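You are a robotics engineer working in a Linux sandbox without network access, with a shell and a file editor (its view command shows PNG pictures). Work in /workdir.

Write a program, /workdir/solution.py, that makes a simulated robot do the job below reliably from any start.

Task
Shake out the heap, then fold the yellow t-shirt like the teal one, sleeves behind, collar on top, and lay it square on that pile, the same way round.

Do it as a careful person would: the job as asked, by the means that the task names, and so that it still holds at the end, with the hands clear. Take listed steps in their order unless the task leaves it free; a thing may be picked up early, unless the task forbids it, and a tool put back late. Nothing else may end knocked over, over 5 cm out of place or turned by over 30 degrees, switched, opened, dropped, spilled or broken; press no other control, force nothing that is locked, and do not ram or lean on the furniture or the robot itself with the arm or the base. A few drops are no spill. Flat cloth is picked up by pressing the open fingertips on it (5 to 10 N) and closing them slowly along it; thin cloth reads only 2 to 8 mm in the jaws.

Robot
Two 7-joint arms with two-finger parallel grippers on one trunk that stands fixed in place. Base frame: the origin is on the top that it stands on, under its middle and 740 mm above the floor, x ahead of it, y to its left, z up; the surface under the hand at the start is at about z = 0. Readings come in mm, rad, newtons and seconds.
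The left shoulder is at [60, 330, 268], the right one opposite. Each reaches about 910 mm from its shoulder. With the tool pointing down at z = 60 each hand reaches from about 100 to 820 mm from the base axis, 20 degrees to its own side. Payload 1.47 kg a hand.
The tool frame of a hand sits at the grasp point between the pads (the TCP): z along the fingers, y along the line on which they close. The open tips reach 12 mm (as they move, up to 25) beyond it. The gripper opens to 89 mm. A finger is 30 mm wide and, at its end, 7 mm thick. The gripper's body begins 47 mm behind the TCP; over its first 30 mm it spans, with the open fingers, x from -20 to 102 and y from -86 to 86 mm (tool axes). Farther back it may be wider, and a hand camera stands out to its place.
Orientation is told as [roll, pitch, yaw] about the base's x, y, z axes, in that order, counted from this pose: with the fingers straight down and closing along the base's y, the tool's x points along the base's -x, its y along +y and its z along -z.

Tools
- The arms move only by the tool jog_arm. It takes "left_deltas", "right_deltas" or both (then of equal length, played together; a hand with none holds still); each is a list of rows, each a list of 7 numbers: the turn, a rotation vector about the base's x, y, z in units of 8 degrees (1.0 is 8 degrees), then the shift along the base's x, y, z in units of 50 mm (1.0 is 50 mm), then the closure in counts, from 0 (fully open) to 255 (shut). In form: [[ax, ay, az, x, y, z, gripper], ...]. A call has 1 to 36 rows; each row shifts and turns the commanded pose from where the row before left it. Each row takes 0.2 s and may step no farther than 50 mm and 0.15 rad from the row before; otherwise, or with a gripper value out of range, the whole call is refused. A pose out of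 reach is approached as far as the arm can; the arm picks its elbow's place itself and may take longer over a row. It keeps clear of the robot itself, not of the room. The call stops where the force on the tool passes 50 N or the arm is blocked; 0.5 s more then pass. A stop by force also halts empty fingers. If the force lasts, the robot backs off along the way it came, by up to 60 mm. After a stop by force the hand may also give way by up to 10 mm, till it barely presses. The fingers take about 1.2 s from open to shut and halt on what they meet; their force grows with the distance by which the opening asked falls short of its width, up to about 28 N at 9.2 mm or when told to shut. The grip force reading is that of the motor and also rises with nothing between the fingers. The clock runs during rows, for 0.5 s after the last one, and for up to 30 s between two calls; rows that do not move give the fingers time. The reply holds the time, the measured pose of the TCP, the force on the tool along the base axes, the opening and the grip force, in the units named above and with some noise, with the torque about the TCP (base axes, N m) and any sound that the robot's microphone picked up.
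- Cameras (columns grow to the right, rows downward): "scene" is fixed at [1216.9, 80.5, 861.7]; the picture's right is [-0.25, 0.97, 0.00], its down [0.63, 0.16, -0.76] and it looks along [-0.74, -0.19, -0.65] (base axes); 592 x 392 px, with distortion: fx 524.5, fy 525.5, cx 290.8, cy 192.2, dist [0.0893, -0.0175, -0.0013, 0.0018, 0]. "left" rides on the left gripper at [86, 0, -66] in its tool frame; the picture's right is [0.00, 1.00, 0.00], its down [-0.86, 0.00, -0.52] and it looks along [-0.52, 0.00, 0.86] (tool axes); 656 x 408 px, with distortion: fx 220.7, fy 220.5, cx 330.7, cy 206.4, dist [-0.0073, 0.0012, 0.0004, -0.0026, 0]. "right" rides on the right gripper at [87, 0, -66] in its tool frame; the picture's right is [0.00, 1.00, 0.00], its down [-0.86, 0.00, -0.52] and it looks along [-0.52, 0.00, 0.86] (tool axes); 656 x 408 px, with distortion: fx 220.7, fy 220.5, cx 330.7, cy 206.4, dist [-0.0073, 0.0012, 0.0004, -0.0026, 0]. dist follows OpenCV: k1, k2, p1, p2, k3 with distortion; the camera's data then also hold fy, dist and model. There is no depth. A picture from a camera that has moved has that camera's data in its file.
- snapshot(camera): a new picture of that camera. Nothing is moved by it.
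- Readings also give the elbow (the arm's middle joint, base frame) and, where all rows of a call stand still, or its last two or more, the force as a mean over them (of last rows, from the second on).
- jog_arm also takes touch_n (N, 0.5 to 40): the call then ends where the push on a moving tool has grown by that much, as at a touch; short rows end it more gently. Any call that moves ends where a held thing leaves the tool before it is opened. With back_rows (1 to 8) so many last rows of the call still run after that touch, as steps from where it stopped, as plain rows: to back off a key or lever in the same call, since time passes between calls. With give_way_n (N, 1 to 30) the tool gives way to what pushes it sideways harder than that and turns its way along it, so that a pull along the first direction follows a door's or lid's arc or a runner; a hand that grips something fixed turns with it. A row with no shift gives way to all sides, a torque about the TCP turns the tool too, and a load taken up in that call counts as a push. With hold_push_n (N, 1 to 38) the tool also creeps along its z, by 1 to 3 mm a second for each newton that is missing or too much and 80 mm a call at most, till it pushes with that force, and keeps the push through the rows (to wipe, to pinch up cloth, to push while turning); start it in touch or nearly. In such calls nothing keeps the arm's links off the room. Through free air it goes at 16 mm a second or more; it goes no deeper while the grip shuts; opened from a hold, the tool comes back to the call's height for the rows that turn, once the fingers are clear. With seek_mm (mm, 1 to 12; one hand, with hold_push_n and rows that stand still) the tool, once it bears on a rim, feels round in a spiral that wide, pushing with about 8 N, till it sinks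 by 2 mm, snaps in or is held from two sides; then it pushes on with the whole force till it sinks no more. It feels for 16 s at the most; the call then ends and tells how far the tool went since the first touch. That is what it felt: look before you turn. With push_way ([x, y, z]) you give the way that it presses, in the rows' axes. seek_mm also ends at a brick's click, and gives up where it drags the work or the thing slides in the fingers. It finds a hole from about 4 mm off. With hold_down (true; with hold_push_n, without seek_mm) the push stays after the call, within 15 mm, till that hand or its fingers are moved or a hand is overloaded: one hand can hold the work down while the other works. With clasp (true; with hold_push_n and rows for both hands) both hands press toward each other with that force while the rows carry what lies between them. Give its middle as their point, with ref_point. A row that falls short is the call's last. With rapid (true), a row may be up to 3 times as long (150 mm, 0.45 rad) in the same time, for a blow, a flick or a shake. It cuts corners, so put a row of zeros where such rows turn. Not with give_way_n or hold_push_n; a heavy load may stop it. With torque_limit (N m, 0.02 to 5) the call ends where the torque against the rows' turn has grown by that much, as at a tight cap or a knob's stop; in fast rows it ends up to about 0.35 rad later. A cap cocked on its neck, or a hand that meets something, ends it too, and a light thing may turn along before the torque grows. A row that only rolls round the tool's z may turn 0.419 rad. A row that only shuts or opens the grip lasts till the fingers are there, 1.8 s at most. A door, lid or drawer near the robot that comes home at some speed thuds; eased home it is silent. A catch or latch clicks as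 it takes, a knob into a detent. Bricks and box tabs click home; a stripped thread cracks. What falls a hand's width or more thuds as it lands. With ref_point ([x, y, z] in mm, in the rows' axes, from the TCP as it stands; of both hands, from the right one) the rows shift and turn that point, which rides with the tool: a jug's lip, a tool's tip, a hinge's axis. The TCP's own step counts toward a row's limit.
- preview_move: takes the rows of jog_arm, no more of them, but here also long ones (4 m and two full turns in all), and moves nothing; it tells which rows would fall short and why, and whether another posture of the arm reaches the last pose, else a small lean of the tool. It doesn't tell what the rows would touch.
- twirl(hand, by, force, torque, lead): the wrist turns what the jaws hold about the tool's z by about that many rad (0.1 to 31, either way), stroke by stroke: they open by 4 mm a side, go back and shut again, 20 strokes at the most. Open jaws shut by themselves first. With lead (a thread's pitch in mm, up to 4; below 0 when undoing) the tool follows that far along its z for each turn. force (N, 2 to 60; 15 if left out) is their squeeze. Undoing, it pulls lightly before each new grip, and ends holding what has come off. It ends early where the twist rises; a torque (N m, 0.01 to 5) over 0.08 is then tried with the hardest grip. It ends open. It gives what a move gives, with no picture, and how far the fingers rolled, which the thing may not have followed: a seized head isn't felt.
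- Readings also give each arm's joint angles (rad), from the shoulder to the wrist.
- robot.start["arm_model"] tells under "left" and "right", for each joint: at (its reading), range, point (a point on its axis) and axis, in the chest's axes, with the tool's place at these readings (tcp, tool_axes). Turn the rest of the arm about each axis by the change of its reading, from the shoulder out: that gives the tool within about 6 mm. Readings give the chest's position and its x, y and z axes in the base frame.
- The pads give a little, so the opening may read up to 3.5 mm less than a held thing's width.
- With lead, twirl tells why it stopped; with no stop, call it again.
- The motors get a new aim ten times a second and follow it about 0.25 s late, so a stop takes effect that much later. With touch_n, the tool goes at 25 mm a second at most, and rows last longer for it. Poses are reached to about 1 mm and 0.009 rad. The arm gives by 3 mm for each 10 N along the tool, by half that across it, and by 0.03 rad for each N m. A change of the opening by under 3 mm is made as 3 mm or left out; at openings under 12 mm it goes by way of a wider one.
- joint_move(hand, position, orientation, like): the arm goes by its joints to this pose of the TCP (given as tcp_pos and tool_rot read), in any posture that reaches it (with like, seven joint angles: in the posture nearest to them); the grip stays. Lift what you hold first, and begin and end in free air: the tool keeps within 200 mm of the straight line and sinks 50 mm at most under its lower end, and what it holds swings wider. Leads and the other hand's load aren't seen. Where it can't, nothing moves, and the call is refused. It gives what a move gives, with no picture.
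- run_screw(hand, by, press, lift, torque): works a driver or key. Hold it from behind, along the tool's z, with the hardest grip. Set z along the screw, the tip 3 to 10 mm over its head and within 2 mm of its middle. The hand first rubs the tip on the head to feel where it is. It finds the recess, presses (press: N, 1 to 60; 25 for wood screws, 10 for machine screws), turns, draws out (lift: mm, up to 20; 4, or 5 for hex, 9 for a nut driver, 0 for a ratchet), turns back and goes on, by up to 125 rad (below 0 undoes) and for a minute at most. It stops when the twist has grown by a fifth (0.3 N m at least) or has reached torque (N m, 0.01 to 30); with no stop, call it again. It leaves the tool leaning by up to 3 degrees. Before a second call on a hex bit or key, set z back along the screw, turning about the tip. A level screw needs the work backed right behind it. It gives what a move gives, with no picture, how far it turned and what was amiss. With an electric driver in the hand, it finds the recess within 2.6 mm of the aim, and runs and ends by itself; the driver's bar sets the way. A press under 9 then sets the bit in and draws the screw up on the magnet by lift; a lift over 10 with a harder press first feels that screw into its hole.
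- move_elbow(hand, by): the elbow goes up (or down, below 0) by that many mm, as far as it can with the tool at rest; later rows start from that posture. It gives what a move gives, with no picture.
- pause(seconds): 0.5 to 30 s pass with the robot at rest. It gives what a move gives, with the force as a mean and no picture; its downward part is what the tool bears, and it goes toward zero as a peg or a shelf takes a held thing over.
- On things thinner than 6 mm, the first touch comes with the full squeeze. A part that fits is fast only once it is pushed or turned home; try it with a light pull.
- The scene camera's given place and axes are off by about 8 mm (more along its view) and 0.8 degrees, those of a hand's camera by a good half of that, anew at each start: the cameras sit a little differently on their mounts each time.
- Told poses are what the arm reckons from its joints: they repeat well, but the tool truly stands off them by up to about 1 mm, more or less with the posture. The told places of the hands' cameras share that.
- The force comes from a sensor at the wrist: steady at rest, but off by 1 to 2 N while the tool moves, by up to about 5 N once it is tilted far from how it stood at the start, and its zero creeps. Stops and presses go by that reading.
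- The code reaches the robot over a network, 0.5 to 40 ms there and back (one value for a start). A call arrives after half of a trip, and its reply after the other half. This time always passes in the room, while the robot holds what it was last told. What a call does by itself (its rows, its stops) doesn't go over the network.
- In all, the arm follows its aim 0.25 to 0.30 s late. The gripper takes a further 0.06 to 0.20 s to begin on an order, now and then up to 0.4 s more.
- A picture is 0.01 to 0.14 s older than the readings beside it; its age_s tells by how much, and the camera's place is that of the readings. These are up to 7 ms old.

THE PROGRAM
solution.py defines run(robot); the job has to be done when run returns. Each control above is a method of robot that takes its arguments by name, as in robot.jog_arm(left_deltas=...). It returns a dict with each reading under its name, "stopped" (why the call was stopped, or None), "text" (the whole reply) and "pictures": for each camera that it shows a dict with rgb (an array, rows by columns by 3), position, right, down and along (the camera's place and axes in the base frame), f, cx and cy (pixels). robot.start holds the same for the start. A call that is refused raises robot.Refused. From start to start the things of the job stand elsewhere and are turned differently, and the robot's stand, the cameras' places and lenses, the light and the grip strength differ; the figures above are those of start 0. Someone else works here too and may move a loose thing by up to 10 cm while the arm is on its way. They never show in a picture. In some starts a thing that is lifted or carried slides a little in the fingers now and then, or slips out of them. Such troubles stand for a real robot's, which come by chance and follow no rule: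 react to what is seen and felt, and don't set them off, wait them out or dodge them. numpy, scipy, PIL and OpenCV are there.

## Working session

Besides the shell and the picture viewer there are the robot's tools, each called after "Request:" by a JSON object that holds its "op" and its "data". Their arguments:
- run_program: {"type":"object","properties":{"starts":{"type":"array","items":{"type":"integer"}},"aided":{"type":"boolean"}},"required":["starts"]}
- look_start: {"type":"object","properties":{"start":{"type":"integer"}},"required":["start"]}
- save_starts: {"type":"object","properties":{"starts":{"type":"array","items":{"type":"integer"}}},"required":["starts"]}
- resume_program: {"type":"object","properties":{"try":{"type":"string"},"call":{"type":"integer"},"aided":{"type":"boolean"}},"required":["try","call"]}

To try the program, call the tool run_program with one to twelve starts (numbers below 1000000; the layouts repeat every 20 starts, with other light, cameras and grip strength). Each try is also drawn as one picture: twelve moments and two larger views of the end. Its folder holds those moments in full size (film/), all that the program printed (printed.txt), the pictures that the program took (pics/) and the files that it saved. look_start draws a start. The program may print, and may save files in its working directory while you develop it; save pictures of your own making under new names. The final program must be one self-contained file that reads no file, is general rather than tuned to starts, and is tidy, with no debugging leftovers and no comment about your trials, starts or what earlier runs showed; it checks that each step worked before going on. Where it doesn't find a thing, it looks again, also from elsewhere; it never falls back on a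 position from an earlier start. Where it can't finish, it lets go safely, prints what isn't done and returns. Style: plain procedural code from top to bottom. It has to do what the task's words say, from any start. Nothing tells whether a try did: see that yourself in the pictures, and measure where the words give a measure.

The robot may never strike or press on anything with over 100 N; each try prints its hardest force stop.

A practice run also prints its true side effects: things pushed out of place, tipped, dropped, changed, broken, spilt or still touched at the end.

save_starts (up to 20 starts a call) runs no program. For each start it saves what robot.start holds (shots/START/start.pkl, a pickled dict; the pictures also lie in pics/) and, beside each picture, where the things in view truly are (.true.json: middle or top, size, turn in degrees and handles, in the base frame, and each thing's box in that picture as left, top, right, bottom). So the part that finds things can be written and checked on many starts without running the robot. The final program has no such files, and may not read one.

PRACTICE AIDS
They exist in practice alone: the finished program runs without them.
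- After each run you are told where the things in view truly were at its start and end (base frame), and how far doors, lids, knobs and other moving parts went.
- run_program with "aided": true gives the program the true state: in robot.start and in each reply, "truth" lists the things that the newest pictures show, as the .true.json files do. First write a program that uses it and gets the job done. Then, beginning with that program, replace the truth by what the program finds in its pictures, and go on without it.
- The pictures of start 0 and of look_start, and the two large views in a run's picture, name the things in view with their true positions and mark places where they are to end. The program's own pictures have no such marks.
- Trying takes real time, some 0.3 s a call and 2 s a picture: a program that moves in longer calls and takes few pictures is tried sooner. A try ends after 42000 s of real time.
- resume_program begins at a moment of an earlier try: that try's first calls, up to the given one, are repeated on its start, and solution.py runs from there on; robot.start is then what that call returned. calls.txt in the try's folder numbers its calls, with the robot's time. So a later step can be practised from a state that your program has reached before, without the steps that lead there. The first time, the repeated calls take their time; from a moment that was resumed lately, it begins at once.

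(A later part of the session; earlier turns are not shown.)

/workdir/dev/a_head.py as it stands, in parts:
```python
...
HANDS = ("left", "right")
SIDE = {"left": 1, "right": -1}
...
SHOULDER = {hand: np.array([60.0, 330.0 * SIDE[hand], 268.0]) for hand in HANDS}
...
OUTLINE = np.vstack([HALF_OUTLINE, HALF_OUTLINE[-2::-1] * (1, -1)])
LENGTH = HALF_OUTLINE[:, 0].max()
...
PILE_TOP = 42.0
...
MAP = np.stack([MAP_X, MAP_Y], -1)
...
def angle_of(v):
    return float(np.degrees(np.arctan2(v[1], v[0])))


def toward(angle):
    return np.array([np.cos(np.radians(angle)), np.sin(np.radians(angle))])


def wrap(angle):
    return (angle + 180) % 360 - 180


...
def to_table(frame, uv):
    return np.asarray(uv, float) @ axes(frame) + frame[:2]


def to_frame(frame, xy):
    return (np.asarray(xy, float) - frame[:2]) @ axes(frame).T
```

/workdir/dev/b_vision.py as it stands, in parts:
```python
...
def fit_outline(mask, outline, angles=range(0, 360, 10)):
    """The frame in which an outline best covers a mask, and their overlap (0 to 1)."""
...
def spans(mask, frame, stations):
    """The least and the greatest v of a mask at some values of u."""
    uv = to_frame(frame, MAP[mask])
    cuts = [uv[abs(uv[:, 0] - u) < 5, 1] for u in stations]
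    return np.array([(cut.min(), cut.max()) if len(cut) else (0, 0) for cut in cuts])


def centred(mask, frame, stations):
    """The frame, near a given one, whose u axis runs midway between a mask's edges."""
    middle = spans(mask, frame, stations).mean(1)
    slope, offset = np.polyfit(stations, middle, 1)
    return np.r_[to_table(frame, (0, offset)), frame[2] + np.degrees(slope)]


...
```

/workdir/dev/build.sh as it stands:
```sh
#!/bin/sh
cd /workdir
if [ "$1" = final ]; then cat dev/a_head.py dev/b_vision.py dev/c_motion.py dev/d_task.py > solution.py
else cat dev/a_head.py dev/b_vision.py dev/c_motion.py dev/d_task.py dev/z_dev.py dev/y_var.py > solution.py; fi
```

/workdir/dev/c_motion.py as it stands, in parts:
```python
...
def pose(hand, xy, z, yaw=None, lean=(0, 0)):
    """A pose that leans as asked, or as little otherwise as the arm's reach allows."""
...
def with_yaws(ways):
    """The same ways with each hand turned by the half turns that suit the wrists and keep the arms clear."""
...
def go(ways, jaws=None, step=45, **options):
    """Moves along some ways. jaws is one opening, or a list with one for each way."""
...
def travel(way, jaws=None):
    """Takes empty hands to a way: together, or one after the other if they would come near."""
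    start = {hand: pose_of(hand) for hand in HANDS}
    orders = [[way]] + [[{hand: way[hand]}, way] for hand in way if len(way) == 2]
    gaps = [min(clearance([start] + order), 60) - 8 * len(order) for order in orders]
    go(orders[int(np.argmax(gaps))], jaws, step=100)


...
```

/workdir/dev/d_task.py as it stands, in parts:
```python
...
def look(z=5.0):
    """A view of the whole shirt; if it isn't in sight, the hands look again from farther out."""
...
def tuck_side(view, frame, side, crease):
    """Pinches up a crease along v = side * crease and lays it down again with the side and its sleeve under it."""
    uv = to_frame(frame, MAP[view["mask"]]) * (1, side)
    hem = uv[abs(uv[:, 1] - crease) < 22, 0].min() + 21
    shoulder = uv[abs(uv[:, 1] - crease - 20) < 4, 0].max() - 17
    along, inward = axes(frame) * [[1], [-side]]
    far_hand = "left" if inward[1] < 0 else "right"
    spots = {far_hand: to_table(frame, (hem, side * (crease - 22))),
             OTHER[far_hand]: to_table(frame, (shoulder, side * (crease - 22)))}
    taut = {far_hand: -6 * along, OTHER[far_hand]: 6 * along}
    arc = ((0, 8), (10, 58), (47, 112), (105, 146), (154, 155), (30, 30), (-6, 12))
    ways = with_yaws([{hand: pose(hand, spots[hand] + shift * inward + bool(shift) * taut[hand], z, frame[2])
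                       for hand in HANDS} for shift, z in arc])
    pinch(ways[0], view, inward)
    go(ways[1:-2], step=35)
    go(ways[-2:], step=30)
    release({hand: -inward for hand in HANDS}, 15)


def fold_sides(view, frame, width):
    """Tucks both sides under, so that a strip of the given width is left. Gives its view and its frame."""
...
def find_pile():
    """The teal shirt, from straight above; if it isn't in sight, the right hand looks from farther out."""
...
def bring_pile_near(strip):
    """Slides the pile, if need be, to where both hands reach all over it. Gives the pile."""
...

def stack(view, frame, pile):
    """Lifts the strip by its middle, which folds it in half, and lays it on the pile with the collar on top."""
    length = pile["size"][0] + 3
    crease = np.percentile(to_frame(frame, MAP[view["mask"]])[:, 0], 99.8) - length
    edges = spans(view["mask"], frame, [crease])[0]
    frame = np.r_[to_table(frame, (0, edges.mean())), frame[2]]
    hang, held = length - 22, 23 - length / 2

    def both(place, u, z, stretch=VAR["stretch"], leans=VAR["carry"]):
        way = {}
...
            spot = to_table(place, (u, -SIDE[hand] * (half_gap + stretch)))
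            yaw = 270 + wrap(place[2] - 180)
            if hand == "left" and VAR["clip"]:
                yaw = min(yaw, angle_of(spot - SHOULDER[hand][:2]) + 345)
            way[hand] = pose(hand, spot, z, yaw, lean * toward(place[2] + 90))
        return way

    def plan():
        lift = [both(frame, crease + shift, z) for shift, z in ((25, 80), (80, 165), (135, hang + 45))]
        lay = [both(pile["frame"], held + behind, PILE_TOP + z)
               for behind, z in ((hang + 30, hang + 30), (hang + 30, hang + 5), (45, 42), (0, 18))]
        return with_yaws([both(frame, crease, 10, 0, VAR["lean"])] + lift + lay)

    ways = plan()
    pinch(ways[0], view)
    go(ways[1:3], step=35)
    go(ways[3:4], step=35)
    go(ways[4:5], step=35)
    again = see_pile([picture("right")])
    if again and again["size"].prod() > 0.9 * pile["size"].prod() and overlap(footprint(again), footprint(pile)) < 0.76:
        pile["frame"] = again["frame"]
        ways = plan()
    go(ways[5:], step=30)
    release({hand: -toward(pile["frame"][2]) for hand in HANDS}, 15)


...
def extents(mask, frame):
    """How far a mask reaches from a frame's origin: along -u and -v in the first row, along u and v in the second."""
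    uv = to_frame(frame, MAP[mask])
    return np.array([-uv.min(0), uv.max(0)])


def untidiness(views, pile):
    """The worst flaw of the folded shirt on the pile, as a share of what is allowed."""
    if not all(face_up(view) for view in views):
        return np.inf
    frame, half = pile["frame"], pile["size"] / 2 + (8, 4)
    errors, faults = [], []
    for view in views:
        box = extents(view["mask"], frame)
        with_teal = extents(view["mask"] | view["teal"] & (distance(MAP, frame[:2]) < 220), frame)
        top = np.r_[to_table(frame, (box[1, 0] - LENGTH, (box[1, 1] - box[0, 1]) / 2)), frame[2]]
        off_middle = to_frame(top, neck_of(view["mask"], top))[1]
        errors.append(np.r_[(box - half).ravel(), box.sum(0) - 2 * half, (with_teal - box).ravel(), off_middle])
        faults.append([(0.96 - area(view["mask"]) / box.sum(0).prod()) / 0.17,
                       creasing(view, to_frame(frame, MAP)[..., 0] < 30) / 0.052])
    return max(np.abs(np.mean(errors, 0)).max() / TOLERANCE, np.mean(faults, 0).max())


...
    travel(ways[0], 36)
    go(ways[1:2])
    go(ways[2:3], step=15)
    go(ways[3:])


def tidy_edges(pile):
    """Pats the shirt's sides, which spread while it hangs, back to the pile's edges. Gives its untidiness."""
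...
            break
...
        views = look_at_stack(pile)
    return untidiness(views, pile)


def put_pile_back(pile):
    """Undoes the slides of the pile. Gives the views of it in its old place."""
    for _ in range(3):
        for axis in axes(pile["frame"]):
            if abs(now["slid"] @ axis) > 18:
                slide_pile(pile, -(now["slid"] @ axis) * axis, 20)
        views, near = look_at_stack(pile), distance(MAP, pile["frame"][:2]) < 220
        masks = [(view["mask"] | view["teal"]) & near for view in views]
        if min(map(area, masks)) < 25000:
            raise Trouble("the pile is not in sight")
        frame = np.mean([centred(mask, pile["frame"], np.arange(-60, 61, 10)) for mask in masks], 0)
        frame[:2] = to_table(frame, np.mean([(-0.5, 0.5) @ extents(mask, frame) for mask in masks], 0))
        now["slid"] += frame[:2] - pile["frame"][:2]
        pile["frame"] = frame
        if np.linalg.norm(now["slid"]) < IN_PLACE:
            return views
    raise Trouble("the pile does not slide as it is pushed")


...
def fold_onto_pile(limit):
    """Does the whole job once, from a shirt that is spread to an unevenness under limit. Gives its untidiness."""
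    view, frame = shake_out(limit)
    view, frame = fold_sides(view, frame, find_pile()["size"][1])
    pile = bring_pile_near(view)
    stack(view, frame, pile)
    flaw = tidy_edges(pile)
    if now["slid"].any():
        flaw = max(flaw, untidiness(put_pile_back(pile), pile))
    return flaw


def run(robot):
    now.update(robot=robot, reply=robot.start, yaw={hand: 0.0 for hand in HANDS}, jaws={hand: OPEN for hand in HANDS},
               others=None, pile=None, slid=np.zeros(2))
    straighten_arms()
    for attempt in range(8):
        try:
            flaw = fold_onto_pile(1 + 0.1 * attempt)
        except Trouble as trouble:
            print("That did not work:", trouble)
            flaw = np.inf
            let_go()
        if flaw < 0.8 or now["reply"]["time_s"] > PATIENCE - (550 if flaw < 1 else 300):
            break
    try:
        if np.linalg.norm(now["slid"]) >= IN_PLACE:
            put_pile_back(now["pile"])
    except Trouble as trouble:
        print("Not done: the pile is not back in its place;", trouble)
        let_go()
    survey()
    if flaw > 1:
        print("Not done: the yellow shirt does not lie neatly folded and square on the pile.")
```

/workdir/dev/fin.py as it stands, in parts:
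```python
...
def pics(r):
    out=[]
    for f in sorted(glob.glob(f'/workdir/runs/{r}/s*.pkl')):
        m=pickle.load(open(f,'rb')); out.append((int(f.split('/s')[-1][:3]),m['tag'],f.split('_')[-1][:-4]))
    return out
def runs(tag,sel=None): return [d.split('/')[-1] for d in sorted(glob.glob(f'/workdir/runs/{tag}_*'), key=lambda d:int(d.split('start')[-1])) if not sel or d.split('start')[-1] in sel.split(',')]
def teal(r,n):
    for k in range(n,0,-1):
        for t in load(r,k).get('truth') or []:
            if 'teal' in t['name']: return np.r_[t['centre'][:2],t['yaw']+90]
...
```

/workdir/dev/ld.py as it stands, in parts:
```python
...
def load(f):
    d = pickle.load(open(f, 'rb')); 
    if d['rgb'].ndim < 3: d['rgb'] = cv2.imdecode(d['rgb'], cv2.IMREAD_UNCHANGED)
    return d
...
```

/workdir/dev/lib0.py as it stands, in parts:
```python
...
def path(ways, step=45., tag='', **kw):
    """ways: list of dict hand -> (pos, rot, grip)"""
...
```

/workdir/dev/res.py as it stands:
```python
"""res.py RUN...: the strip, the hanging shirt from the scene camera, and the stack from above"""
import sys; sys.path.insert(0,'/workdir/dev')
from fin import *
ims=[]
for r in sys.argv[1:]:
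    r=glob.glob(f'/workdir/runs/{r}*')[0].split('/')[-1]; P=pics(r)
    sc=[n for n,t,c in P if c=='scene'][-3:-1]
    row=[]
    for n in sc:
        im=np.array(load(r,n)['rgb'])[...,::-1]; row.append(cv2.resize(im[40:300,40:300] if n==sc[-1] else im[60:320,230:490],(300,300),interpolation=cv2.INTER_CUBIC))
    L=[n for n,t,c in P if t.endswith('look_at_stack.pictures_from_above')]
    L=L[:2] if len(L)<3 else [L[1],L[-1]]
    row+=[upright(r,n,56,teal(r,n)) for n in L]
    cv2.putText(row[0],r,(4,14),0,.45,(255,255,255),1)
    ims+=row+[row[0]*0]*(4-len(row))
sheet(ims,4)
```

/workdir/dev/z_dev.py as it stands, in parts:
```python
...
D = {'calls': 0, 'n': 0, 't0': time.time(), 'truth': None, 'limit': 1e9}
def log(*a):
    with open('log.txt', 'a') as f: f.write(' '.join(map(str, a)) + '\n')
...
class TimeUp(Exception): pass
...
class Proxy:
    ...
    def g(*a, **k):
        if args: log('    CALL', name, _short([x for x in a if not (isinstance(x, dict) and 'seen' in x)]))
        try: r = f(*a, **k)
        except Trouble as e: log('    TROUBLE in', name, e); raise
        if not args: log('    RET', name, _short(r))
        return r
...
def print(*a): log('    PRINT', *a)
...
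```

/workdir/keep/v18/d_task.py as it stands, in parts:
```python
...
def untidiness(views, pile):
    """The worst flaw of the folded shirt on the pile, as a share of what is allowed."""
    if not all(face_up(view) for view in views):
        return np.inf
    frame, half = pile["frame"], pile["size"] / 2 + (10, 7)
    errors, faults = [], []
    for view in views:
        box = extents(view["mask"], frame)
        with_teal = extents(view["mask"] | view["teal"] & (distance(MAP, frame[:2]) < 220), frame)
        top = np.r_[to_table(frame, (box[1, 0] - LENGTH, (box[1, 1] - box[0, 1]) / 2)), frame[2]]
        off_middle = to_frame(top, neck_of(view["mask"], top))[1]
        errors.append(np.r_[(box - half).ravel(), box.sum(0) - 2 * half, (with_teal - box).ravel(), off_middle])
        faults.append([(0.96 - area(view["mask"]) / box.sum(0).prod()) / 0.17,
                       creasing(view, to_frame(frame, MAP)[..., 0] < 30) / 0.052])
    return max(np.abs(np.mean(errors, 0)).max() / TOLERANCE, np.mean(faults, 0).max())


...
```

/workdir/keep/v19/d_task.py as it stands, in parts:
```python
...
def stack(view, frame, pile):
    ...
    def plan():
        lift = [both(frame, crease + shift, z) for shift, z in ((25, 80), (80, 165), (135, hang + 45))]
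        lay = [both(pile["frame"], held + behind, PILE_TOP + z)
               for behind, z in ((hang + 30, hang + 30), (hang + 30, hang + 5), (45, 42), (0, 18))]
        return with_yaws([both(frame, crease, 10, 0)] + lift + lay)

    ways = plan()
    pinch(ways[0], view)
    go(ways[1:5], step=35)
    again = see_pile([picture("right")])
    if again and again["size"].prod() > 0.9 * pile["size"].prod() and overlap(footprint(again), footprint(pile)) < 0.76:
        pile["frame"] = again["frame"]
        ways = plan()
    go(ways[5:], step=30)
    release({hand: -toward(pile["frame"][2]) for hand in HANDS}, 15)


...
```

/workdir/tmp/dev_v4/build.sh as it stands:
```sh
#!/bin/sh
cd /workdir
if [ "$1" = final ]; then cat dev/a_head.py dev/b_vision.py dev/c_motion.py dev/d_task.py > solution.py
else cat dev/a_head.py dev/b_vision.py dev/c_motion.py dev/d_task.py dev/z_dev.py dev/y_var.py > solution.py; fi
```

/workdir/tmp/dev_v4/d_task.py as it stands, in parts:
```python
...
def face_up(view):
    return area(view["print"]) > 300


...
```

View /workdir/tmp/m0.png

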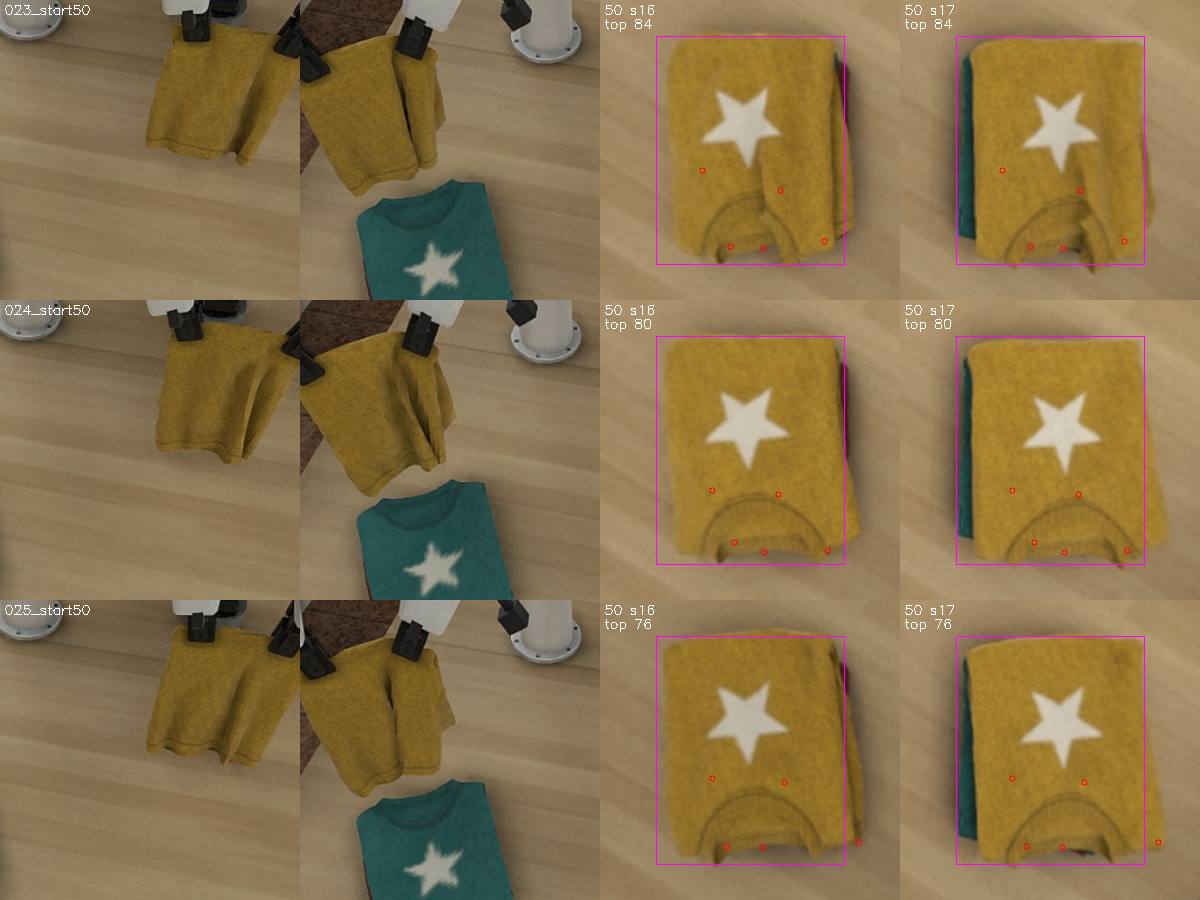

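```bash
cd /workdir; python - <<'E'
def sub(f,a,b):
    s=open(f).read(); assert s.count(a)==1,(f,a,s.count(a)); open(f,'w').write(s.replace(a,b))
s=open('dev/d_task.py').read()
a=s.index('def pat_sides'); b=s.index('def put_pile_back')
s=s[:a]+'''def pat_sides(frame, places, depths):
    """Nudges the sides of the folded shirt inward by some depths, at a place (u, v) on its edge for each hand."""
    ways = with_yaws([{hand: pose(hand, to_table(frame, place - (0, SIDE[hand] * (15 + out - part * depth))),
                                  PILE_TOP + z, frame[2] + 90) for hand, place, depth in zip(HANDS, places, depths)}
                      for out, part, z in ((16, 0, 90), (16, 0, 5), (0, 1, 5), (16, 0, 8), (16, 0, 90))])
    travel(ways[0], 36)
    go(ways[1:2])
    go(ways[2:3], step=15)
    go(ways[3:])


def tidy_edges(pile):
    """Pats the shirt's sides, which spread while it hangs, back to the pile's edges. Gives its untidiness."""
    views, stations = look_at_stack(pile), np.arange(20, 91, 10)
    for allowed in (3, 6):
        edges = np.mean([spans(view["mask"], pile["frame"], stations) for view in views], 0) * (-1, 1)
        over = edges.max(0) - pile["size"][1] / 2 - 5
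        if not all(face_up(view) for view in views) or not allowed < over.max() < 40:
            break
        weights = np.maximum(edges - edges.max(0) + 8, 0)
        places = np.c_[np.minimum(stations @ weights / weights.sum(0), 74), edges.max(0) * (-1, 1)]
        pat_sides(pile["frame"], places, np.clip(2.2 * over, 0, 34))
        views = look_at_stack(pile)
    return untidiness(views, pile)


'''+s[b:]
open('dev/d_task.py','w').write(s)
sub('dev/d_task.py','''    half_gap = VAR["g"]
''','')
sub('dev/d_task.py','''        for hand, lean in zip(HANDS, leans):
''','''        for hand, lean, half_gap in zip(HANDS, leans, VAR["g"]):
''')
sub('dev/d_task.py','half = pile["frame"], pile["size"] / 2 + (10, 7)','half = pile["frame"], pile["size"] / 2 + (8, 4)')
E
cat > dev/y_var.py <<'E'


VAR = dict(g=(52, 52), lean=(8, -8), carry=(8, -8), stretch=2, clip=True)
TRIES = {26: dict(g=(46, 46), lean=(18, -18), carry=(18, -18)), 27: dict(g=(48, 54), lean=(18, -4), carry=(18, -8))}
def variant(n):
    m = re.search(r'/(\d+)_start', os.getcwd())
    if m: VAR.update(TRIES.get(int(m.group(1)), {}))
    log('VAR', os.getcwd(), VAR)
_look_at_stack = look_at_stack
def look_at_stack(pile):
    views = _look_at_stack(pile)
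    box = np.mean([extents(v['mask'], pile['frame']) for v in views], 0)
    sp = np.mean([spans(v['mask'], pile['frame'], [-90, -45, 0, 45, 80]) for v in views], 0)
    sys.stdout.write(f"edges {box.round().ravel()} size {box.sum(0).round()} left {sp[:,0].round()} right {sp[:,1].round()} untidy {untidiness(views, pile):.2f}\n")
    return views
def resumed():
    view = look(8.0)
    frame, fit = fit_outline(view["mask"], np.clip(OUTLINE, (0, -86), (LENGTH, 86)), [180])
    frame = centred(view["mask"], frame, np.arange(110, 371, 20))
    log('    STRIP', np.ptp(spans(view["mask"], frame, [30, 100, 170, 210, 250, 300, 350]), axis=1).round())
    pile = bring_pile_near(view)
    D['film'] = ('stack',); D['extra'] = ('scene',)
    stack(view, frame, pile)
    D['film'] = ()
    tidy_edges(pile)
    raise TimeUp()
E
sh dev/build.sh; for n in 14 8 17 0 6 13 16 10; do echo == $n; python dev/mock.py $n f | grep -E "REACH|CLOSE|TROUBLE|Error|rror"; done
```

```text
== 14
  TROUBLE the hands have no room there
== 8
== 17
== 0
== 6
== 13
== 16
== 10
```

Request:
{"op": "resume_program", "data": {"try": "018_start50", "call": 130, "aided": true}}

```text
start 50: the program ran to its end; ended at 344 s after 58 calls; force stops 0; side effects: none; picture: runs/026_start50/film.png
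truly, at the start (base frame, mm): small yellow t-shirt middle [553.0, -1.0, 32.0], its own corners (two of the hem, then the upper outer ends) [[474.0, -5.0, 1.0], [546.0, 4.0, 1.0], [602.0, -99.0, 1.0], [498.0, 76.0, 1.0]], the middle of its top edge [637.0, -23.0, 5.0], 21% lying open; folded small teal t-shirt middle [526.0, -364.0, 31.0], turned 122.0 degrees; folded small red t-shirt middle [521.0, -369.0, 10.0], turned 119.0 degrees; blue shorts middle [578.0, 359.0, 9.0], its own corners (two of the hem, then the upper outer ends) [[516.0, 541.0, 5.0], [501.0, 522.0, 13.0], [423.0, 408.0, 2.0], [424.0, 418.0, 14.0]], the middle of its top edge [420.0, 228.0, 17.0], 33% lying open
truly, at the end (base frame, mm): small yellow t-shirt middle [540.0, -363.0, 55.0], its own corners (two of the hem, then the upper outer ends) [[519.0, -507.0, 21.0], [429.0, -368.0, 48.0], [515.0, -405.0, 48.0], [485.0, -345.0, 66.0]], the middle of its top edge [445.0, -417.0, 43.0], 28% lying open; folded small teal t-shirt middle [526.0, -364.0, 31.0], turned 122.0 degrees; folded small red t-shirt middle [521.0, -369.0, 10.0], turned 119.0 degrees
edges [118.  87. 108. 108.] size [226. 195.] left [-85. -83. -84. -87. -82.] right [ 86.  97. 103. 107. 107.] untidy 0.71
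edges [119.  88. 109. 107.] size [228. 195.] left [-85. -83. -84. -87. -83.] right [ 87.  97. 103. 106. 106.] untidy 0.76
edges [119.  87. 109. 108.] size [227. 195.] left [-86. -83. -84. -87. -83.] right [ 86.  97. 103. 105. 106.] untidy 0.81
```

Request:
{"op": "resume_program", "data": {"try": "018_start50", "call": 130, "aided": true}}

```text
start 50: the program ran to its end; ended at 335 s after 57 calls; force stops 0; side effects: none; picture: runs/027_start50/film.png
truly, at the start (base frame, mm): small yellow t-shirt middle [553.0, -1.0, 32.0], its own corners (two of the hem, then the upper outer ends) [[474.0, -5.0, 1.0], [546.0, 4.0, 1.0], [602.0, -99.0, 1.0], [498.0, 76.0, 1.0]], the middle of its top edge [637.0, -23.0, 5.0], 21% lying open; folded small teal t-shirt middle [526.0, -364.0, 31.0], turned 122.0 degrees; folded small red t-shirt middle [521.0, -369.0, 10.0], turned 119.0 degrees; blue shorts middle [578.0, 359.0, 9.0], its own corners (two of the hem, then the upper outer ends) [[516.0, 541.0, 5.0], [501.0, 522.0, 13.0], [423.0, 408.0, 2.0], [424.0, 418.0, 14.0]], the middle of its top edge [420.0, 228.0, 17.0], 33% lying open
truly, at the end (base frame, mm): small yellow t-shirt middle [532.0, -366.0, 56.0], its own corners (two of the hem, then the upper outer ends) [[498.0, -506.0, 35.0], [421.0, -370.0, 49.0], [504.0, -407.0, 48.0], [480.0, -341.0, 63.0]], the middle of its top edge [443.0, -422.0, 43.0], 28% lying open; folded small teal t-shirt middle [526.0, -364.0, 31.0], turned 122.0 degrees; folded small red t-shirt middle [521.0, -369.0, 10.0], turned 119.0 degrees
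edges [109.  90. 118. 112.] size [227. 202.] left [-85. -86. -88. -88. -87.] right [ 92.  95. 104. 110. 109.] untidy 1.01
edges [109.  90. 117. 106.] size [226. 197.] left [-84. -86. -88. -87. -87.] right [ 92.  96. 101. 104. 105.] untidy 1.07
edges [109.  91. 117. 107.] size [226. 197.] left [-84. -86. -88. -89. -87.] right [ 92.  96. 100. 106. 104.] untidy 0.99
```

```bash
cd /workdir; python dev/res.py 026 027; for r in 026 027; do grep -A2 -E "stack\] t" runs/${r}_start50/log.txt | sed 's/ q=.*//' | sed -n 5,11p; grep CALL.pat runs/${r}_start50/log.txt; done
```

```text
#20 [stack] t=279.1 real=946 stop=None
    l [292.3, 70.4, 258.4] [  0. -18. -90.] F[-0.1, -0.8, -0.1] w=4.8 g=26.9
    r [291.2, -41.4, 257.8] [  0. -18.  90.] F[0.5, 1.5, -0.6] w=4.1 g=27.0
--
#22 [stack] t=282.5 real=1066 stop=None
    l [382.3, -386.7, 283.5] [ 11. -28. -83.] F[1.1, -1.4, -0.3] w=4.8 g=27.2
    r [442.3, -483.9, 286.0] [ -0. -18. 122.] F[-1.3, 2.6, -0.1] w=3.6 g=26.6
    CALL pat_sides [[528.9, -363.6, 212.6], [[47.6, -86.9], [56.8, 107.5]], [0.0, 33.7]]
    CALL pat_sides [[528.9, -363.6, 212.6], [[48.5, -87.1], [51.4, 106.1]], [0.0, 30.6]]
#19 [stack] t=272.3 real=663 stop=None
    l [291.5, 72.0, 258.4] [  0. -18. -90.] F[-0.4, -2.6, -0.2] w=4.8 g=27.2
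    r [291.8, -45.1, 259.2] [ 0. -8. 90.] F[0.1, 3.3, -0.5] w=3.6 g=26.4
--
#21 [stack] t=275.8 real=782 stop=None
    l [383.6, -383.5, 281.3] [ 11. -28. -83.] F[2.9, -3.4, -0.3] w=4.8 g=26.9
    r [445.9, -488.9, 285.1] [  0.  -8. 123.] F[-3.0, 4.1, -0.3] w=3.6 g=27.4
    CALL pat_sides [[528.7, -363.6, 212.7], [[51.5, -89.0], [56.1, 111.3]], [0.0, 34.0]]
    CALL pat_sides [[528.7, -363.6, 212.7], [[51.7, -89.0], [58.6, 106.0]], [0.0, 30.4]]
```

View /workdir/tmp/m0.png

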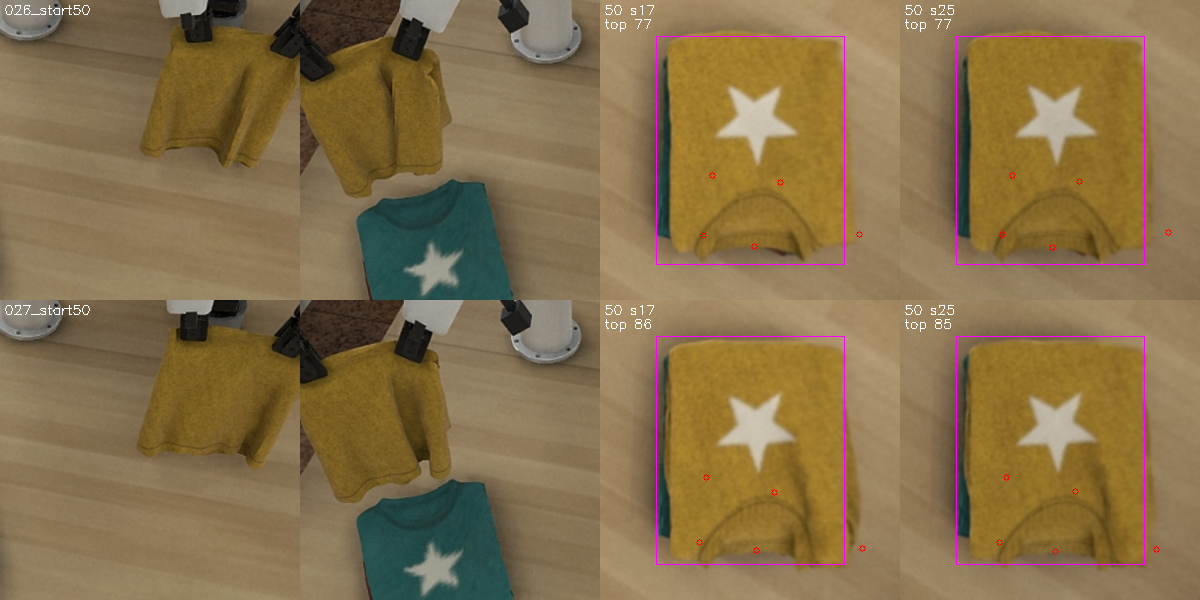

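```bash
cd /workdir; cat > dev/hems.py <<'E'
"""hems.py TAG...: true hem corners and sleeve tips in the flat shirt, in the strip and on the pile"""
import sys; sys.path.insert(0,'/workdir/dev')
from fin import *
def f(a): return ' '.join(f'{int(round(x)):4d}' for x in np.ravel(a))
def yellow(r,n): return [t for t in load(r,n)['truth'] if 'yellow' in t['name']][0]
for tag in sys.argv[1:]:
  for r in runs(tag):
    P=pics(r)
    for n,t,c in P:
        if t!='stack' or c!='right': continue
        tk=[m for m,t,c in P if t=='fold_sides.look.survey' and c=='left' and m<n][-2:]
        if len(tk)<2: continue
        fl=[m for m,t,c in P if t=='shake_out.look.survey' and c=='left' and m<tk[0]][-1]
        looks=[]
        for m,t,c in P:
            if m>n and t.startswith('shake_out'): break
            if m>n and t.endswith('look_at_stack.pictures_from_above'): looks.append(m)
        if not looks: continue
        c=np.array(yellow(r,fl)['own_corners']); flat=np.linalg.norm(c[0]-c[1])
        v=g['see']([load(r,tk[1]),load(r,tk[1]+1)],8.)
        F,_=g['fit_outline'](v['mask'],np.clip(g['OUTLINE'],(0,-86),(427,86)),[180]); F=g['centred'](v['mask'],F,np.arange(110,371,20))
        c=g['to_frame'](F,np.array(yellow(r,tk[1])['own_corners'])[:,:2]); c=c[np.r_[np.argsort(c[:2,1]),2+np.argsort(c[2:,1])]]
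        sp=g['spans'](v['mask'],F,[25,214,370])
        out=f"{r[:3]}/{r[9:]:>2} flat {flat:.0f} | edges hem {f(sp[0])} mid {np.ptp(sp[1]):.0f} sh {np.ptp(sp[2]):.0f} corners {f(c[:2,1])} sleeves {f(c[2:,1])}"
        for m in (looks[0],looks[-1]):
            y=yellow(r,m); c=np.array(y['own_corners']); uv=g['to_frame'](teal(r,m),c[:,:2]); o=np.argsort(uv[:2,1])
            out+=f" | v {f(uv[o,1])} z {f(c[o,2])} top {y['top_z']:.0f}"
        print(out)
E
python dev/hems.py 015 016 017
```

```text
017/ 1 flat 311 | edges hem  -96   94 mid 188 sh 186 corners  -32   47 sleeves  -43   45 | v  -72   74 z   48   47 top 75 | v  -57   55 z   58   49 top 79
017/ 4 flat 299 | edges hem -102  100 mid 190 sh 192 corners  -42   63 sleeves  -42   30 | v  -99  100 z   25   46 top 79 | v -105   82 z   19   49 top 84
017/ 4 flat 304 | edges hem  -96   97 mid 181 sh 182 corners  -48   40 sleeves  -41   49 | v  -93   98 z   47   57 top 78 | v  -86   82 z   50   55 top 81
017/ 8 flat 301 | edges hem  -95  104 mid 182 sh 180 corners  -66   56 sleeves  -37   44 | v  -55   85 z   53   50 top 75 | v  -50   68 z   57   50 top 76
017/11 flat 299 | edges hem  -89   96 mid 183 sh 187 corners  -45   49 sleeves  -35   42 | v  -91   62 z   51   51 top 79 | v  -75   50 z   51   50 top 81
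017/12 flat 300 | edges hem  -97   97 mid 186 sh 181 corners  -42   50 sleeves  -42   55 | v  -82   76 z   49   50 top 78 | v  -70   58 z   60   49 top 81
017/12 flat 311 | edges hem  -97  100 mid 188 sh 188 corners  -45   63 sleeves  -47   46 | v  -75   71 z   53   49 top 76 | v  -62   64 z   52   56 top 79
017/14 flat 306 | edges hem  -92   96 mid 178 sh 177 corners  -54   44 sleeves  -45   44 | v  -62   73 z   50   55 top 76 | v  -56   61 z   51   58 top 79
017/15 flat 308 | edges hem  -96  102 mid 184 sh 176 corners  -65   52 sleeves  -48   35 | v  -83   74 z   55   59 top 74 | v  -77   61 z   54   58 top 75
017/18 flat 297 | edges hem  -88   96 mid 178 sh 192 corners  -24   45 sleeves  -27   46 | v  -66   60 z   52   56 top 73 | v  -56   52 z   61   61 top 77
017/26 flat 287 | edges hem  -87   92 mid 171 sh 173 corners  -29   34 sleeves  -40   60 | v  -61   66 z   46   51 top 76 | v  -55   58 z   53   56 top 79
017/27 flat 306 | edges hem  -97   93 mid 182 sh 182 corners  -44   52 sleeves  -42   32 | v  -79   89 z   55   48 top 74 | v  -66   83 z   60   50 top 76
017/27 flat 307 | edges hem  -92   95 mid 185 sh 183 corners  -38   51 sleeves  -49   24 | v  -93  101 z   53   37 top 75 | v  -77  105 z   52   38 top 79
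017/33 flat 304 | edges hem  -90   96 mid 166 sh 166 corners  -25   50 sleeves  -36   73 | v  -81   59 z   48   52 top 75 | v  -67   59 z   50   58 top 80
017/36 flat 271 | edges hem  -83   97 mid 174 sh 174 corners  -33   43 sleeves  -38   -9 | v  -78   54 z   50   51 top 76 | v  -60   55 z   53   52 top 78
```

```bash
cd /workdir; python - <<'E'
def sub(f,a,b):
    s=open(f).read(); assert s.count(a)==1,(f,a,s.count(a)); open(f,'w').write(s.replace(a,b))
f='dev/d_task.py'
s=open(f).read()
a=s.index('def stack('); b=s.index('    def plan():')
s=s[:a]+'''def astride(hand, frame, uv, z, lean=0):
    """A pose that leans inward and closes along a frame's u axis, as nearly as the wrist's range allows."""
    spot, yaw = to_table(frame, uv), 270 + wrap(frame[2] - 180)
    if hand == "left":
        yaw = min(yaw, angle_of(spot - SHOULDER[hand][:2]) + 345)
    return pose(hand, spot, z, yaw, SIDE[hand] * lean * toward(frame[2] + 90))


def stack(view, frame, pile):
    """Lifts the strip by its middle, which folds it in half, and lays it on the pile with the collar on top."""
    length = pile["size"][0] + 2
    crease = np.percentile(to_frame(frame, MAP[view["mask"]])[:, 0], 99.8) - length
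    edges = spans(view["mask"], frame, [crease])[0]
    frame = np.r_[to_table(frame, (0, edges.mean())), frame[2]]
    half_gap = max(np.ptp(edges) / 2 - VAR["in"], 52)
    hang, held = length - 22, 24 - length / 2

    def both(place, u, z, stretch=2, lean=VAR["carry"]):
        return {hand: astride(hand, place, (u, -SIDE[hand] * (half_gap + stretch)), z, lean) for hand in HANDS}

'''+s[b:]
open(f,'w').write(s)
sub(f,'both(frame, crease, 10, 0, VAR["lean"])','both(frame, crease, 10, 0, 8)')
sub(f,'''    ways = with_yaws([{hand: pose(hand, to_table(frame, place - (0, SIDE[hand] * (15 + out - part * depth))),
                                  PILE_TOP + z, frame[2] + 90) for hand, place, depth in zip(HANDS, places, depths)}
''','''    ways = with_yaws([{hand: astride(hand, frame, place - (0, SIDE[hand] * (15 + out - part * depth)), PILE_TOP + z)
                       for hand, place, depth in zip(HANDS, places, depths)}
''')
sub(f,'''    go(ways[1:3], step=35)
    go(ways[3:4], step=35)
    go(ways[4:5], step=35)
''','''    go(ways[1:5], step=35)
''')
sub(f,'''    hem = uv[abs(uv[:, 1] - crease) < 22, 0].min() + 21
''','''    hem = uv[abs(uv[:, 1] - crease) < 22, 0].min() + VAR["hem"]
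''')
sub(f,'(hem, side * (crease - 22))','(hem, side * (crease - 22 - VAR["taper"]))')
sub(f,'fold_sides(view, frame, find_pile()["size"][1])','fold_sides(view, frame, find_pile()["size"][1] + VAR["wider"])')
sub(f,'        if flaw < 0.8 or now','        if flaw < VAR["ok"] or now')
s=open('dev/y_var.py').read()
a=s.index('_look_at_stack = look')
s='''

VAR = dict(taper=10, wider=4, hem=21, carry=13, ok=9, **{"in": 22})
B = dict(taper=17, wider=8, **{"in": 26}); C = dict(taper=8, hem=50)
STARTS = {21: B, 28: B, 31: B, 29: B, 22: C, 23: C, 34: C, 37: C}
def variant(n):
    VAR.update(STARTS.get(n, {}))
    log('VAR', VAR)
_stack = stack
def stack(*a):
    D['film'] = ('stack',); D['extra'] = ('scene',)
    try: _stack(*a)
    finally: D['film'] = ()
'''+s[a:].replace('sys.stdout.write(f"edges','log(f"    LOOK edges').replace('{untidiness(views, pile):.2f}\\n"','{untidiness(views, pile):.2f}"')
open('dev/y_var.py','w').write(s)
E
sh dev/build.sh; for n in 14 8 17 0 1 2 3 4 9 10 11 15 6 13 16; do echo -n "== $n "; python dev/mock.py $n f 2>&1| grep -E "REACH|CLOSE|TROUBLE|rror"; done; python dev/mock.py 5 | grep -E "REACH|CLOSE|TROUBLE|rror"
```

```text
== 14   CLOSE tidy_edges.pat_sides 10 [349.6, -369.1, 70.3] [441.6, -541.2, 71.0]
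  CLOSE tidy_edges.pat_sides 10 [352.2, -368.6, 70.3] [442.0, -540.2, 71.0]
== 8 == 17 == 0 == 1 == 2 == 3 == 4 == 9 == 10 == 11 == 15 == 6 == 13 == 16 
```

Request:
{"op": "run_program", "data": {"starts": [20,24,30,35,21,28,31,29,22,23,34,37], "aided": true}}

```text
start 20: the program ran to its end; ended at 320 s after 182 calls; force stops 0; side effects: none; picture: runs/028_start20/film.png
truly, at the start (base frame, mm): small yellow t-shirt middle [550.0, 3.0, 35.0], its own corners (two of the hem, then the upper outer ends) [[557.0, 47.0, 1.0], [577.0, -3.0, 2.0], [559.0, -113.0, 1.0], [492.0, 43.0, 1.0]], the middle of its top edge [549.0, -27.0, 56.0], 18% lying open; folded small teal t-shirt middle [440.0, -355.0, 31.0], turned 68.0 degrees; folded small red t-shirt middle [431.0, -360.0, 10.0], turned 65.0 degrees
truly, at the end (base frame, mm): small yellow t-shirt middle [445.0, -357.0, 56.0], its own corners (two of the hem, then the upper outer ends) [[318.0, -368.0, 55.0], [357.0, -280.0, 44.0], [382.0, -384.0, 55.0], [448.0, -302.0, 61.0]], the middle of its top edge [355.0, -314.0, 55.0], 26% lying open

start 24: the program ran to its end; ended at 369 s after 211 calls; force stops 0; side effects: none; picture: runs/028_start24/film.png
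truly, at the start (base frame, mm): small yellow t-shirt middle [553.0, -1.0, 32.0], its own corners (two of the hem, then the upper outer ends) [[474.0, -6.0, 1.0], [546.0, 3.0, 1.0], [602.0, -99.0, 1.0], [498.0, 76.0, 1.0]], the middle of its top edge [637.0, -23.0, 5.0], 21% lying open; folded small teal t-shirt middle [575.0, -336.0, 31.0], turned 99.0 degrees; folded small red t-shirt middle [564.0, -348.0, 10.0], turned 97.0 degrees
truly, at the end (base frame, mm): small yellow t-shirt middle [584.0, -333.0, 57.0], its own corners (two of the hem, then the upper outer ends) [[487.0, -389.0, 52.0], [476.0, -297.0, 48.0], [539.0, -376.0, 63.0], [525.0, -301.0, 70.0]], the middle of its top edge [486.0, -338.0, 51.0], 26% lying open

start 30: the program ran to its end; ended at 377 s after 206 calls; force stops 0; side effects: none; picture: runs/028_start30/film.png
truly, at the start (base frame, mm): small yellow t-shirt middle [553.0, -1.0, 32.0], its own corners (two of the hem, then the upper outer ends) [[474.0, -6.0, 1.0], [546.0, 3.0, 1.0], [602.0, -99.0, 1.0], [498.0, 76.0, 1.0]], the middle of its top edge [637.0, -23.0, 5.0], 21% lying open; folded small teal t-shirt middle [526.0, -364.0, 31.0], turned 122.0 degrees; folded small red t-shirt middle [521.0, -369.0, 10.0], turned 119.0 degrees; blue shorts middle [578.0, 359.0, 9.0], its own corners (two of the hem, then the upper outer ends) [[516.0, 541.0, 5.0], [501.0, 521.0, 13.0], [423.0, 408.0, 2.0], [424.0, 418.0, 14.0]], the middle of its top edge [420.0, 228.0, 17.0], 33% lying open
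truly, at the end (base frame, mm): small yellow t-shirt middle [527.0, -365.0, 56.0], its own corners (two of the hem, then the upper outer ends) [[450.0, -447.0, 48.0], [408.0, -376.0, 59.0], [501.0, -407.0, 49.0], [463.0, -377.0, 63.0]], the middle of its top edge [443.0, -423.0, 51.0], 27% lying open

start 35: the program ran to its end; ended at 396 s after 227 calls; force stops 0; side effects: none; picture: runs/028_start35/film.png
truly, at the start (base frame, mm): small yellow t-shirt middle [547.0, -19.0, 32.0], its own corners (two of the hem, then the upper outer ends) [[626.0, -15.0, 1.0], [554.0, -24.0, 1.0], [498.0, 79.0, 1.0], [602.0, -96.0, 1.0]], the middle of its top edge [463.0, 3.0, 5.0], 21% lying open; folded small teal t-shirt middle [582.0, -399.0, 31.0], turned 113.0 degrees; folded small red t-shirt middle [574.0, -407.0, 10.0], turned 110.0 degrees
truly, at the end (base frame, mm): small yellow t-shirt middle [588.0, -388.0, 56.0], its own corners (two of the hem, then the upper outer ends) [[520.0, -466.0, 47.0], [490.0, -424.0, 50.0], [576.0, -454.0, 60.0], [530.0, -371.0, 58.0]], the middle of its top edge [487.0, -427.0, 51.0], 26% lying open

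start 21: the program ran to its end; ended at 367 s after 214 calls; force stops 0; side effects: none; picture: runs/028_start21/film.png
truly, at the start (base frame, mm): small yellow t-shirt middle [550.0, 3.0, 35.0], its own corners (two of the hem, then the upper outer ends) [[557.0, 47.0, 1.0], [577.0, -3.0, 2.0], [559.0, -113.0, 1.0], [492.0, 43.0, 1.0]], the middle of its top edge [549.0, -27.0, 56.0], 18% lying open; folded small teal t-shirt middle [450.0, -332.0, 31.0], turned 106.0 degrees; folded small red t-shirt middle [440.0, -344.0, 10.0], turned 103.0 degrees
truly, at the end (base frame, mm): small yellow t-shirt middle [449.0, -336.0, 55.0], its own corners (two of the hem, then the upper outer ends) [[360.0, -408.0, 51.0], [336.0, -332.0, 50.0], [429.0, -384.0, 51.0], [403.0, -310.0, 61.0]], the middle of its top edge [347.0, -361.0, 48.0], 26% lying open

start 28: the program ran to its end; ended at 394 s after 222 calls; force stops 0; side effects: none; picture: runs/028_start28/film.png
truly, at the start (base frame, mm): small yellow t-shirt middle [553.0, -1.0, 32.0], its own corners (two of the hem, then the upper outer ends) [[474.0, -6.0, 1.0], [546.0, 3.0, 1.0], [602.0, -99.0, 1.0], [498.0, 76.0, 1.0]], the middle of its top edge [637.0, -23.0, 5.0], 21% lying open; folded small teal t-shirt middle [549.0, -434.0, 31.0], turned 113.0 degrees; folded small red t-shirt middle [542.0, -442.0, 10.0], turned 110.0 degrees
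truly, at the end (base frame, mm): small yellow t-shirt middle [553.0, -419.0, 56.0], its own corners (two of the hem, then the upper outer ends) [[489.0, -524.0, 51.0], [437.0, -407.0, 55.0], [512.0, -441.0, 50.0], [496.0, -433.0, 72.0]], the middle of its top edge [456.0, -450.0, 47.0], 28% lying open

start 31: the program ran to its end; ended at 338 s after 192 calls; force stops 0; side effects: none; picture: runs/028_start31/film.png
truly, at the start (base frame, mm): small yellow t-shirt middle [553.0, -1.0, 32.0], its own corners (two of the hem, then the upper outer ends) [[474.0, -5.0, 1.0], [546.0, 4.0, 1.0], [602.0, -99.0, 1.0], [498.0, 76.0, 1.0]], the middle of its top edge [637.0, -23.0, 5.0], 21% lying open; folded small teal t-shirt middle [485.0, -363.0, 31.0], turned 85.0 degrees; folded small red t-shirt middle [475.0, -361.0, 10.0], turned 82.0 degrees
truly, at the end (base frame, mm): small yellow t-shirt middle [487.0, -360.0, 54.0], its own corners (two of the hem, then the upper outer ends) [[375.0, -388.0, 56.0], [383.0, -307.0, 58.0], [428.0, -369.0, 47.0], [430.0, -335.0, 55.0]], the middle of its top edge [385.0, -345.0, 49.0], 27% lying open

start 29: the program ran to its end; ended at 443 s after 241 calls; force stops 0; side effects: none; picture: runs/028_start29/film.png
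truly, at the start (base frame, mm): small yellow t-shirt middle [550.0, 3.0, 35.0], its own corners (two of the hem, then the upper outer ends) [[557.0, 47.0, 1.0], [577.0, -3.0, 2.0], [559.0, -113.0, 1.0], [492.0, 43.0, 1.0]], the middle of its top edge [549.0, -27.0, 56.0], 18% lying open; folded small teal t-shirt middle [514.0, -408.0, 31.0], turned 63.0 degrees; folded small red t-shirt middle [505.0, -412.0, 10.0], turned 61.0 degrees
truly, at the end (base frame, mm): small yellow t-shirt middle [529.0, -406.0, 56.0], its own corners (two of the hem, then the upper outer ends) [[403.0, -411.0, 55.0], [456.0, -308.0, 53.0], [475.0, -421.0, 58.0], [515.0, -370.0, 71.0]], the middle of its top edge [452.0, -367.0, 47.0], 27% lying open

start 22: the program ran to its end; ended at 437 s after 246 calls; force stops 0; side effects: none; picture: runs/028_start22/film.png
truly, at the start (base frame, mm): small yellow t-shirt middle [550.0, 3.0, 35.0], its own corners (two of the hem, then the upper outer ends) [[557.0, 47.0, 1.0], [577.0, -3.0, 2.0], [559.0, -113.0, 1.0], [492.0, 43.0, 1.0]], the middle of its top edge [549.0, -27.0, 56.0], 18% lying open; folded small teal t-shirt middle [487.0, -392.0, 31.0], turned 82.0 degrees; folded small red t-shirt middle [477.0, -388.0, 10.0], turned 80.0 degrees; blue shorts middle [578.0, 359.0, 9.0], its own corners (two of the hem, then the upper outer ends) [[516.0, 541.0, 5.0], [501.0, 521.0, 13.0], [423.0, 408.0, 2.0], [424.0, 418.0, 14.0]], the middle of its top edge [420.0, 228.0, 17.0], 33% lying open
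truly, at the end (base frame, mm): small yellow t-shirt middle [497.0, -381.0, 56.0], its own corners (two of the hem, then the upper outer ends) [[389.0, -421.0, 47.0], [403.0, -335.0, 57.0], [447.0, -393.0, 61.0], [437.0, -367.0, 63.0]], the middle of its top edge [394.0, -372.0, 47.0], 27% lying open

start 23: the program ran to its end; ended at 479 s after 276 calls; force stops 0; side effects: none; picture: runs/028_start23/film.png
truly, at the start (base frame, mm): small yellow t-shirt middle [553.0, -1.0, 32.0], its own corners (two of the hem, then the upper outer ends) [[474.0, -5.0, 1.0], [546.0, 4.0, 1.0], [602.0, -99.0, 1.0], [498.0, 76.0, 1.0]], the middle of its top edge [637.0, -23.0, 5.0], 21% lying open; folded small teal t-shirt middle [636.0, -430.0, 31.0], turned 79.0 degrees; folded small red t-shirt middle [626.0, -428.0, 10.0], turned 77.0 degrees
truly, at the end (base frame, mm): small yellow t-shirt middle [653.0, -419.0, 55.0], its own corners (two of the hem, then the upper outer ends) [[534.0, -447.0, 49.0], [542.0, -372.0, 54.0], [603.0, -433.0, 49.0], [634.0, -359.0, 55.0]], the middle of its top edge [552.0, -397.0, 54.0], 26% lying open

start 34: the program ran to its end; ended at 348 s after 204 calls; force stops 0; side effects: none; picture: runs/028_start34/film.png
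truly, at the start (base frame, mm): small yellow t-shirt middle [550.0, -23.0, 35.0], its own corners (two of the hem, then the upper outer ends) [[543.0, -67.0, 1.0], [523.0, -17.0, 2.0], [541.0, 92.0, 1.0], [608.0, -63.0, 1.0]], the middle of its top edge [551.0, 7.0, 56.0], 18% lying open; folded small teal t-shirt middle [462.0, -425.0, 31.0], turned 118.0 degrees; folded small red t-shirt middle [456.0, -430.0, 10.0], turned 115.0 degrees
truly, at the end (base frame, mm): small yellow t-shirt middle [466.0, -422.0, 57.0], its own corners (two of the hem, then the upper outer ends) [[385.0, -510.0, 52.0], [348.0, -414.0, 57.0], [434.0, -476.0, 52.0], [413.0, -400.0, 71.0]], the middle of its top edge [375.0, -473.0, 53.0], 27% lying open

start 37: the program ran to its end; ended at 624 s after 344 calls; force stops 0; side effects: none; picture: runs/028_start37/film.png
truly, at the start (base frame, mm): small yellow t-shirt middle [550.0, 3.0, 35.0], its own corners (two of the hem, then the upper outer ends) [[557.0, 47.0, 1.0], [577.0, -3.0, 2.0], [559.0, -113.0, 1.0], [492.0, 43.0, 1.0]], the middle of its top edge [549.0, -27.0, 56.0], 18% lying open; folded small teal t-shirt middle [605.0, -418.0, 31.0], turned 122.0 degrees; folded small red t-shirt middle [600.0, -423.0, 10.0], turned 119.0 degrees; blue shorts middle [578.0, 359.0, 9.0], its own corners (two of the hem, then the upper outer ends) [[516.0, 541.0, 5.0], [501.0, 522.0, 13.0], [423.0, 408.0, 2.0], [424.0, 418.0, 14.0]], the middle of its top edge [420.0, 228.0, 17.0], 33% lying open
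truly, at the end (base frame, mm): small yellow t-shirt middle [604.0, -402.0, 56.0], its own corners (two of the hem, then the upper outer ends) [[559.0, -520.0, 48.0], [487.0, -432.0, 57.0], [589.0, -457.0, 51.0], [552.0, -401.0, 64.0]], the middle of its top edge [518.0, -455.0, 52.0], 27% lying open
```

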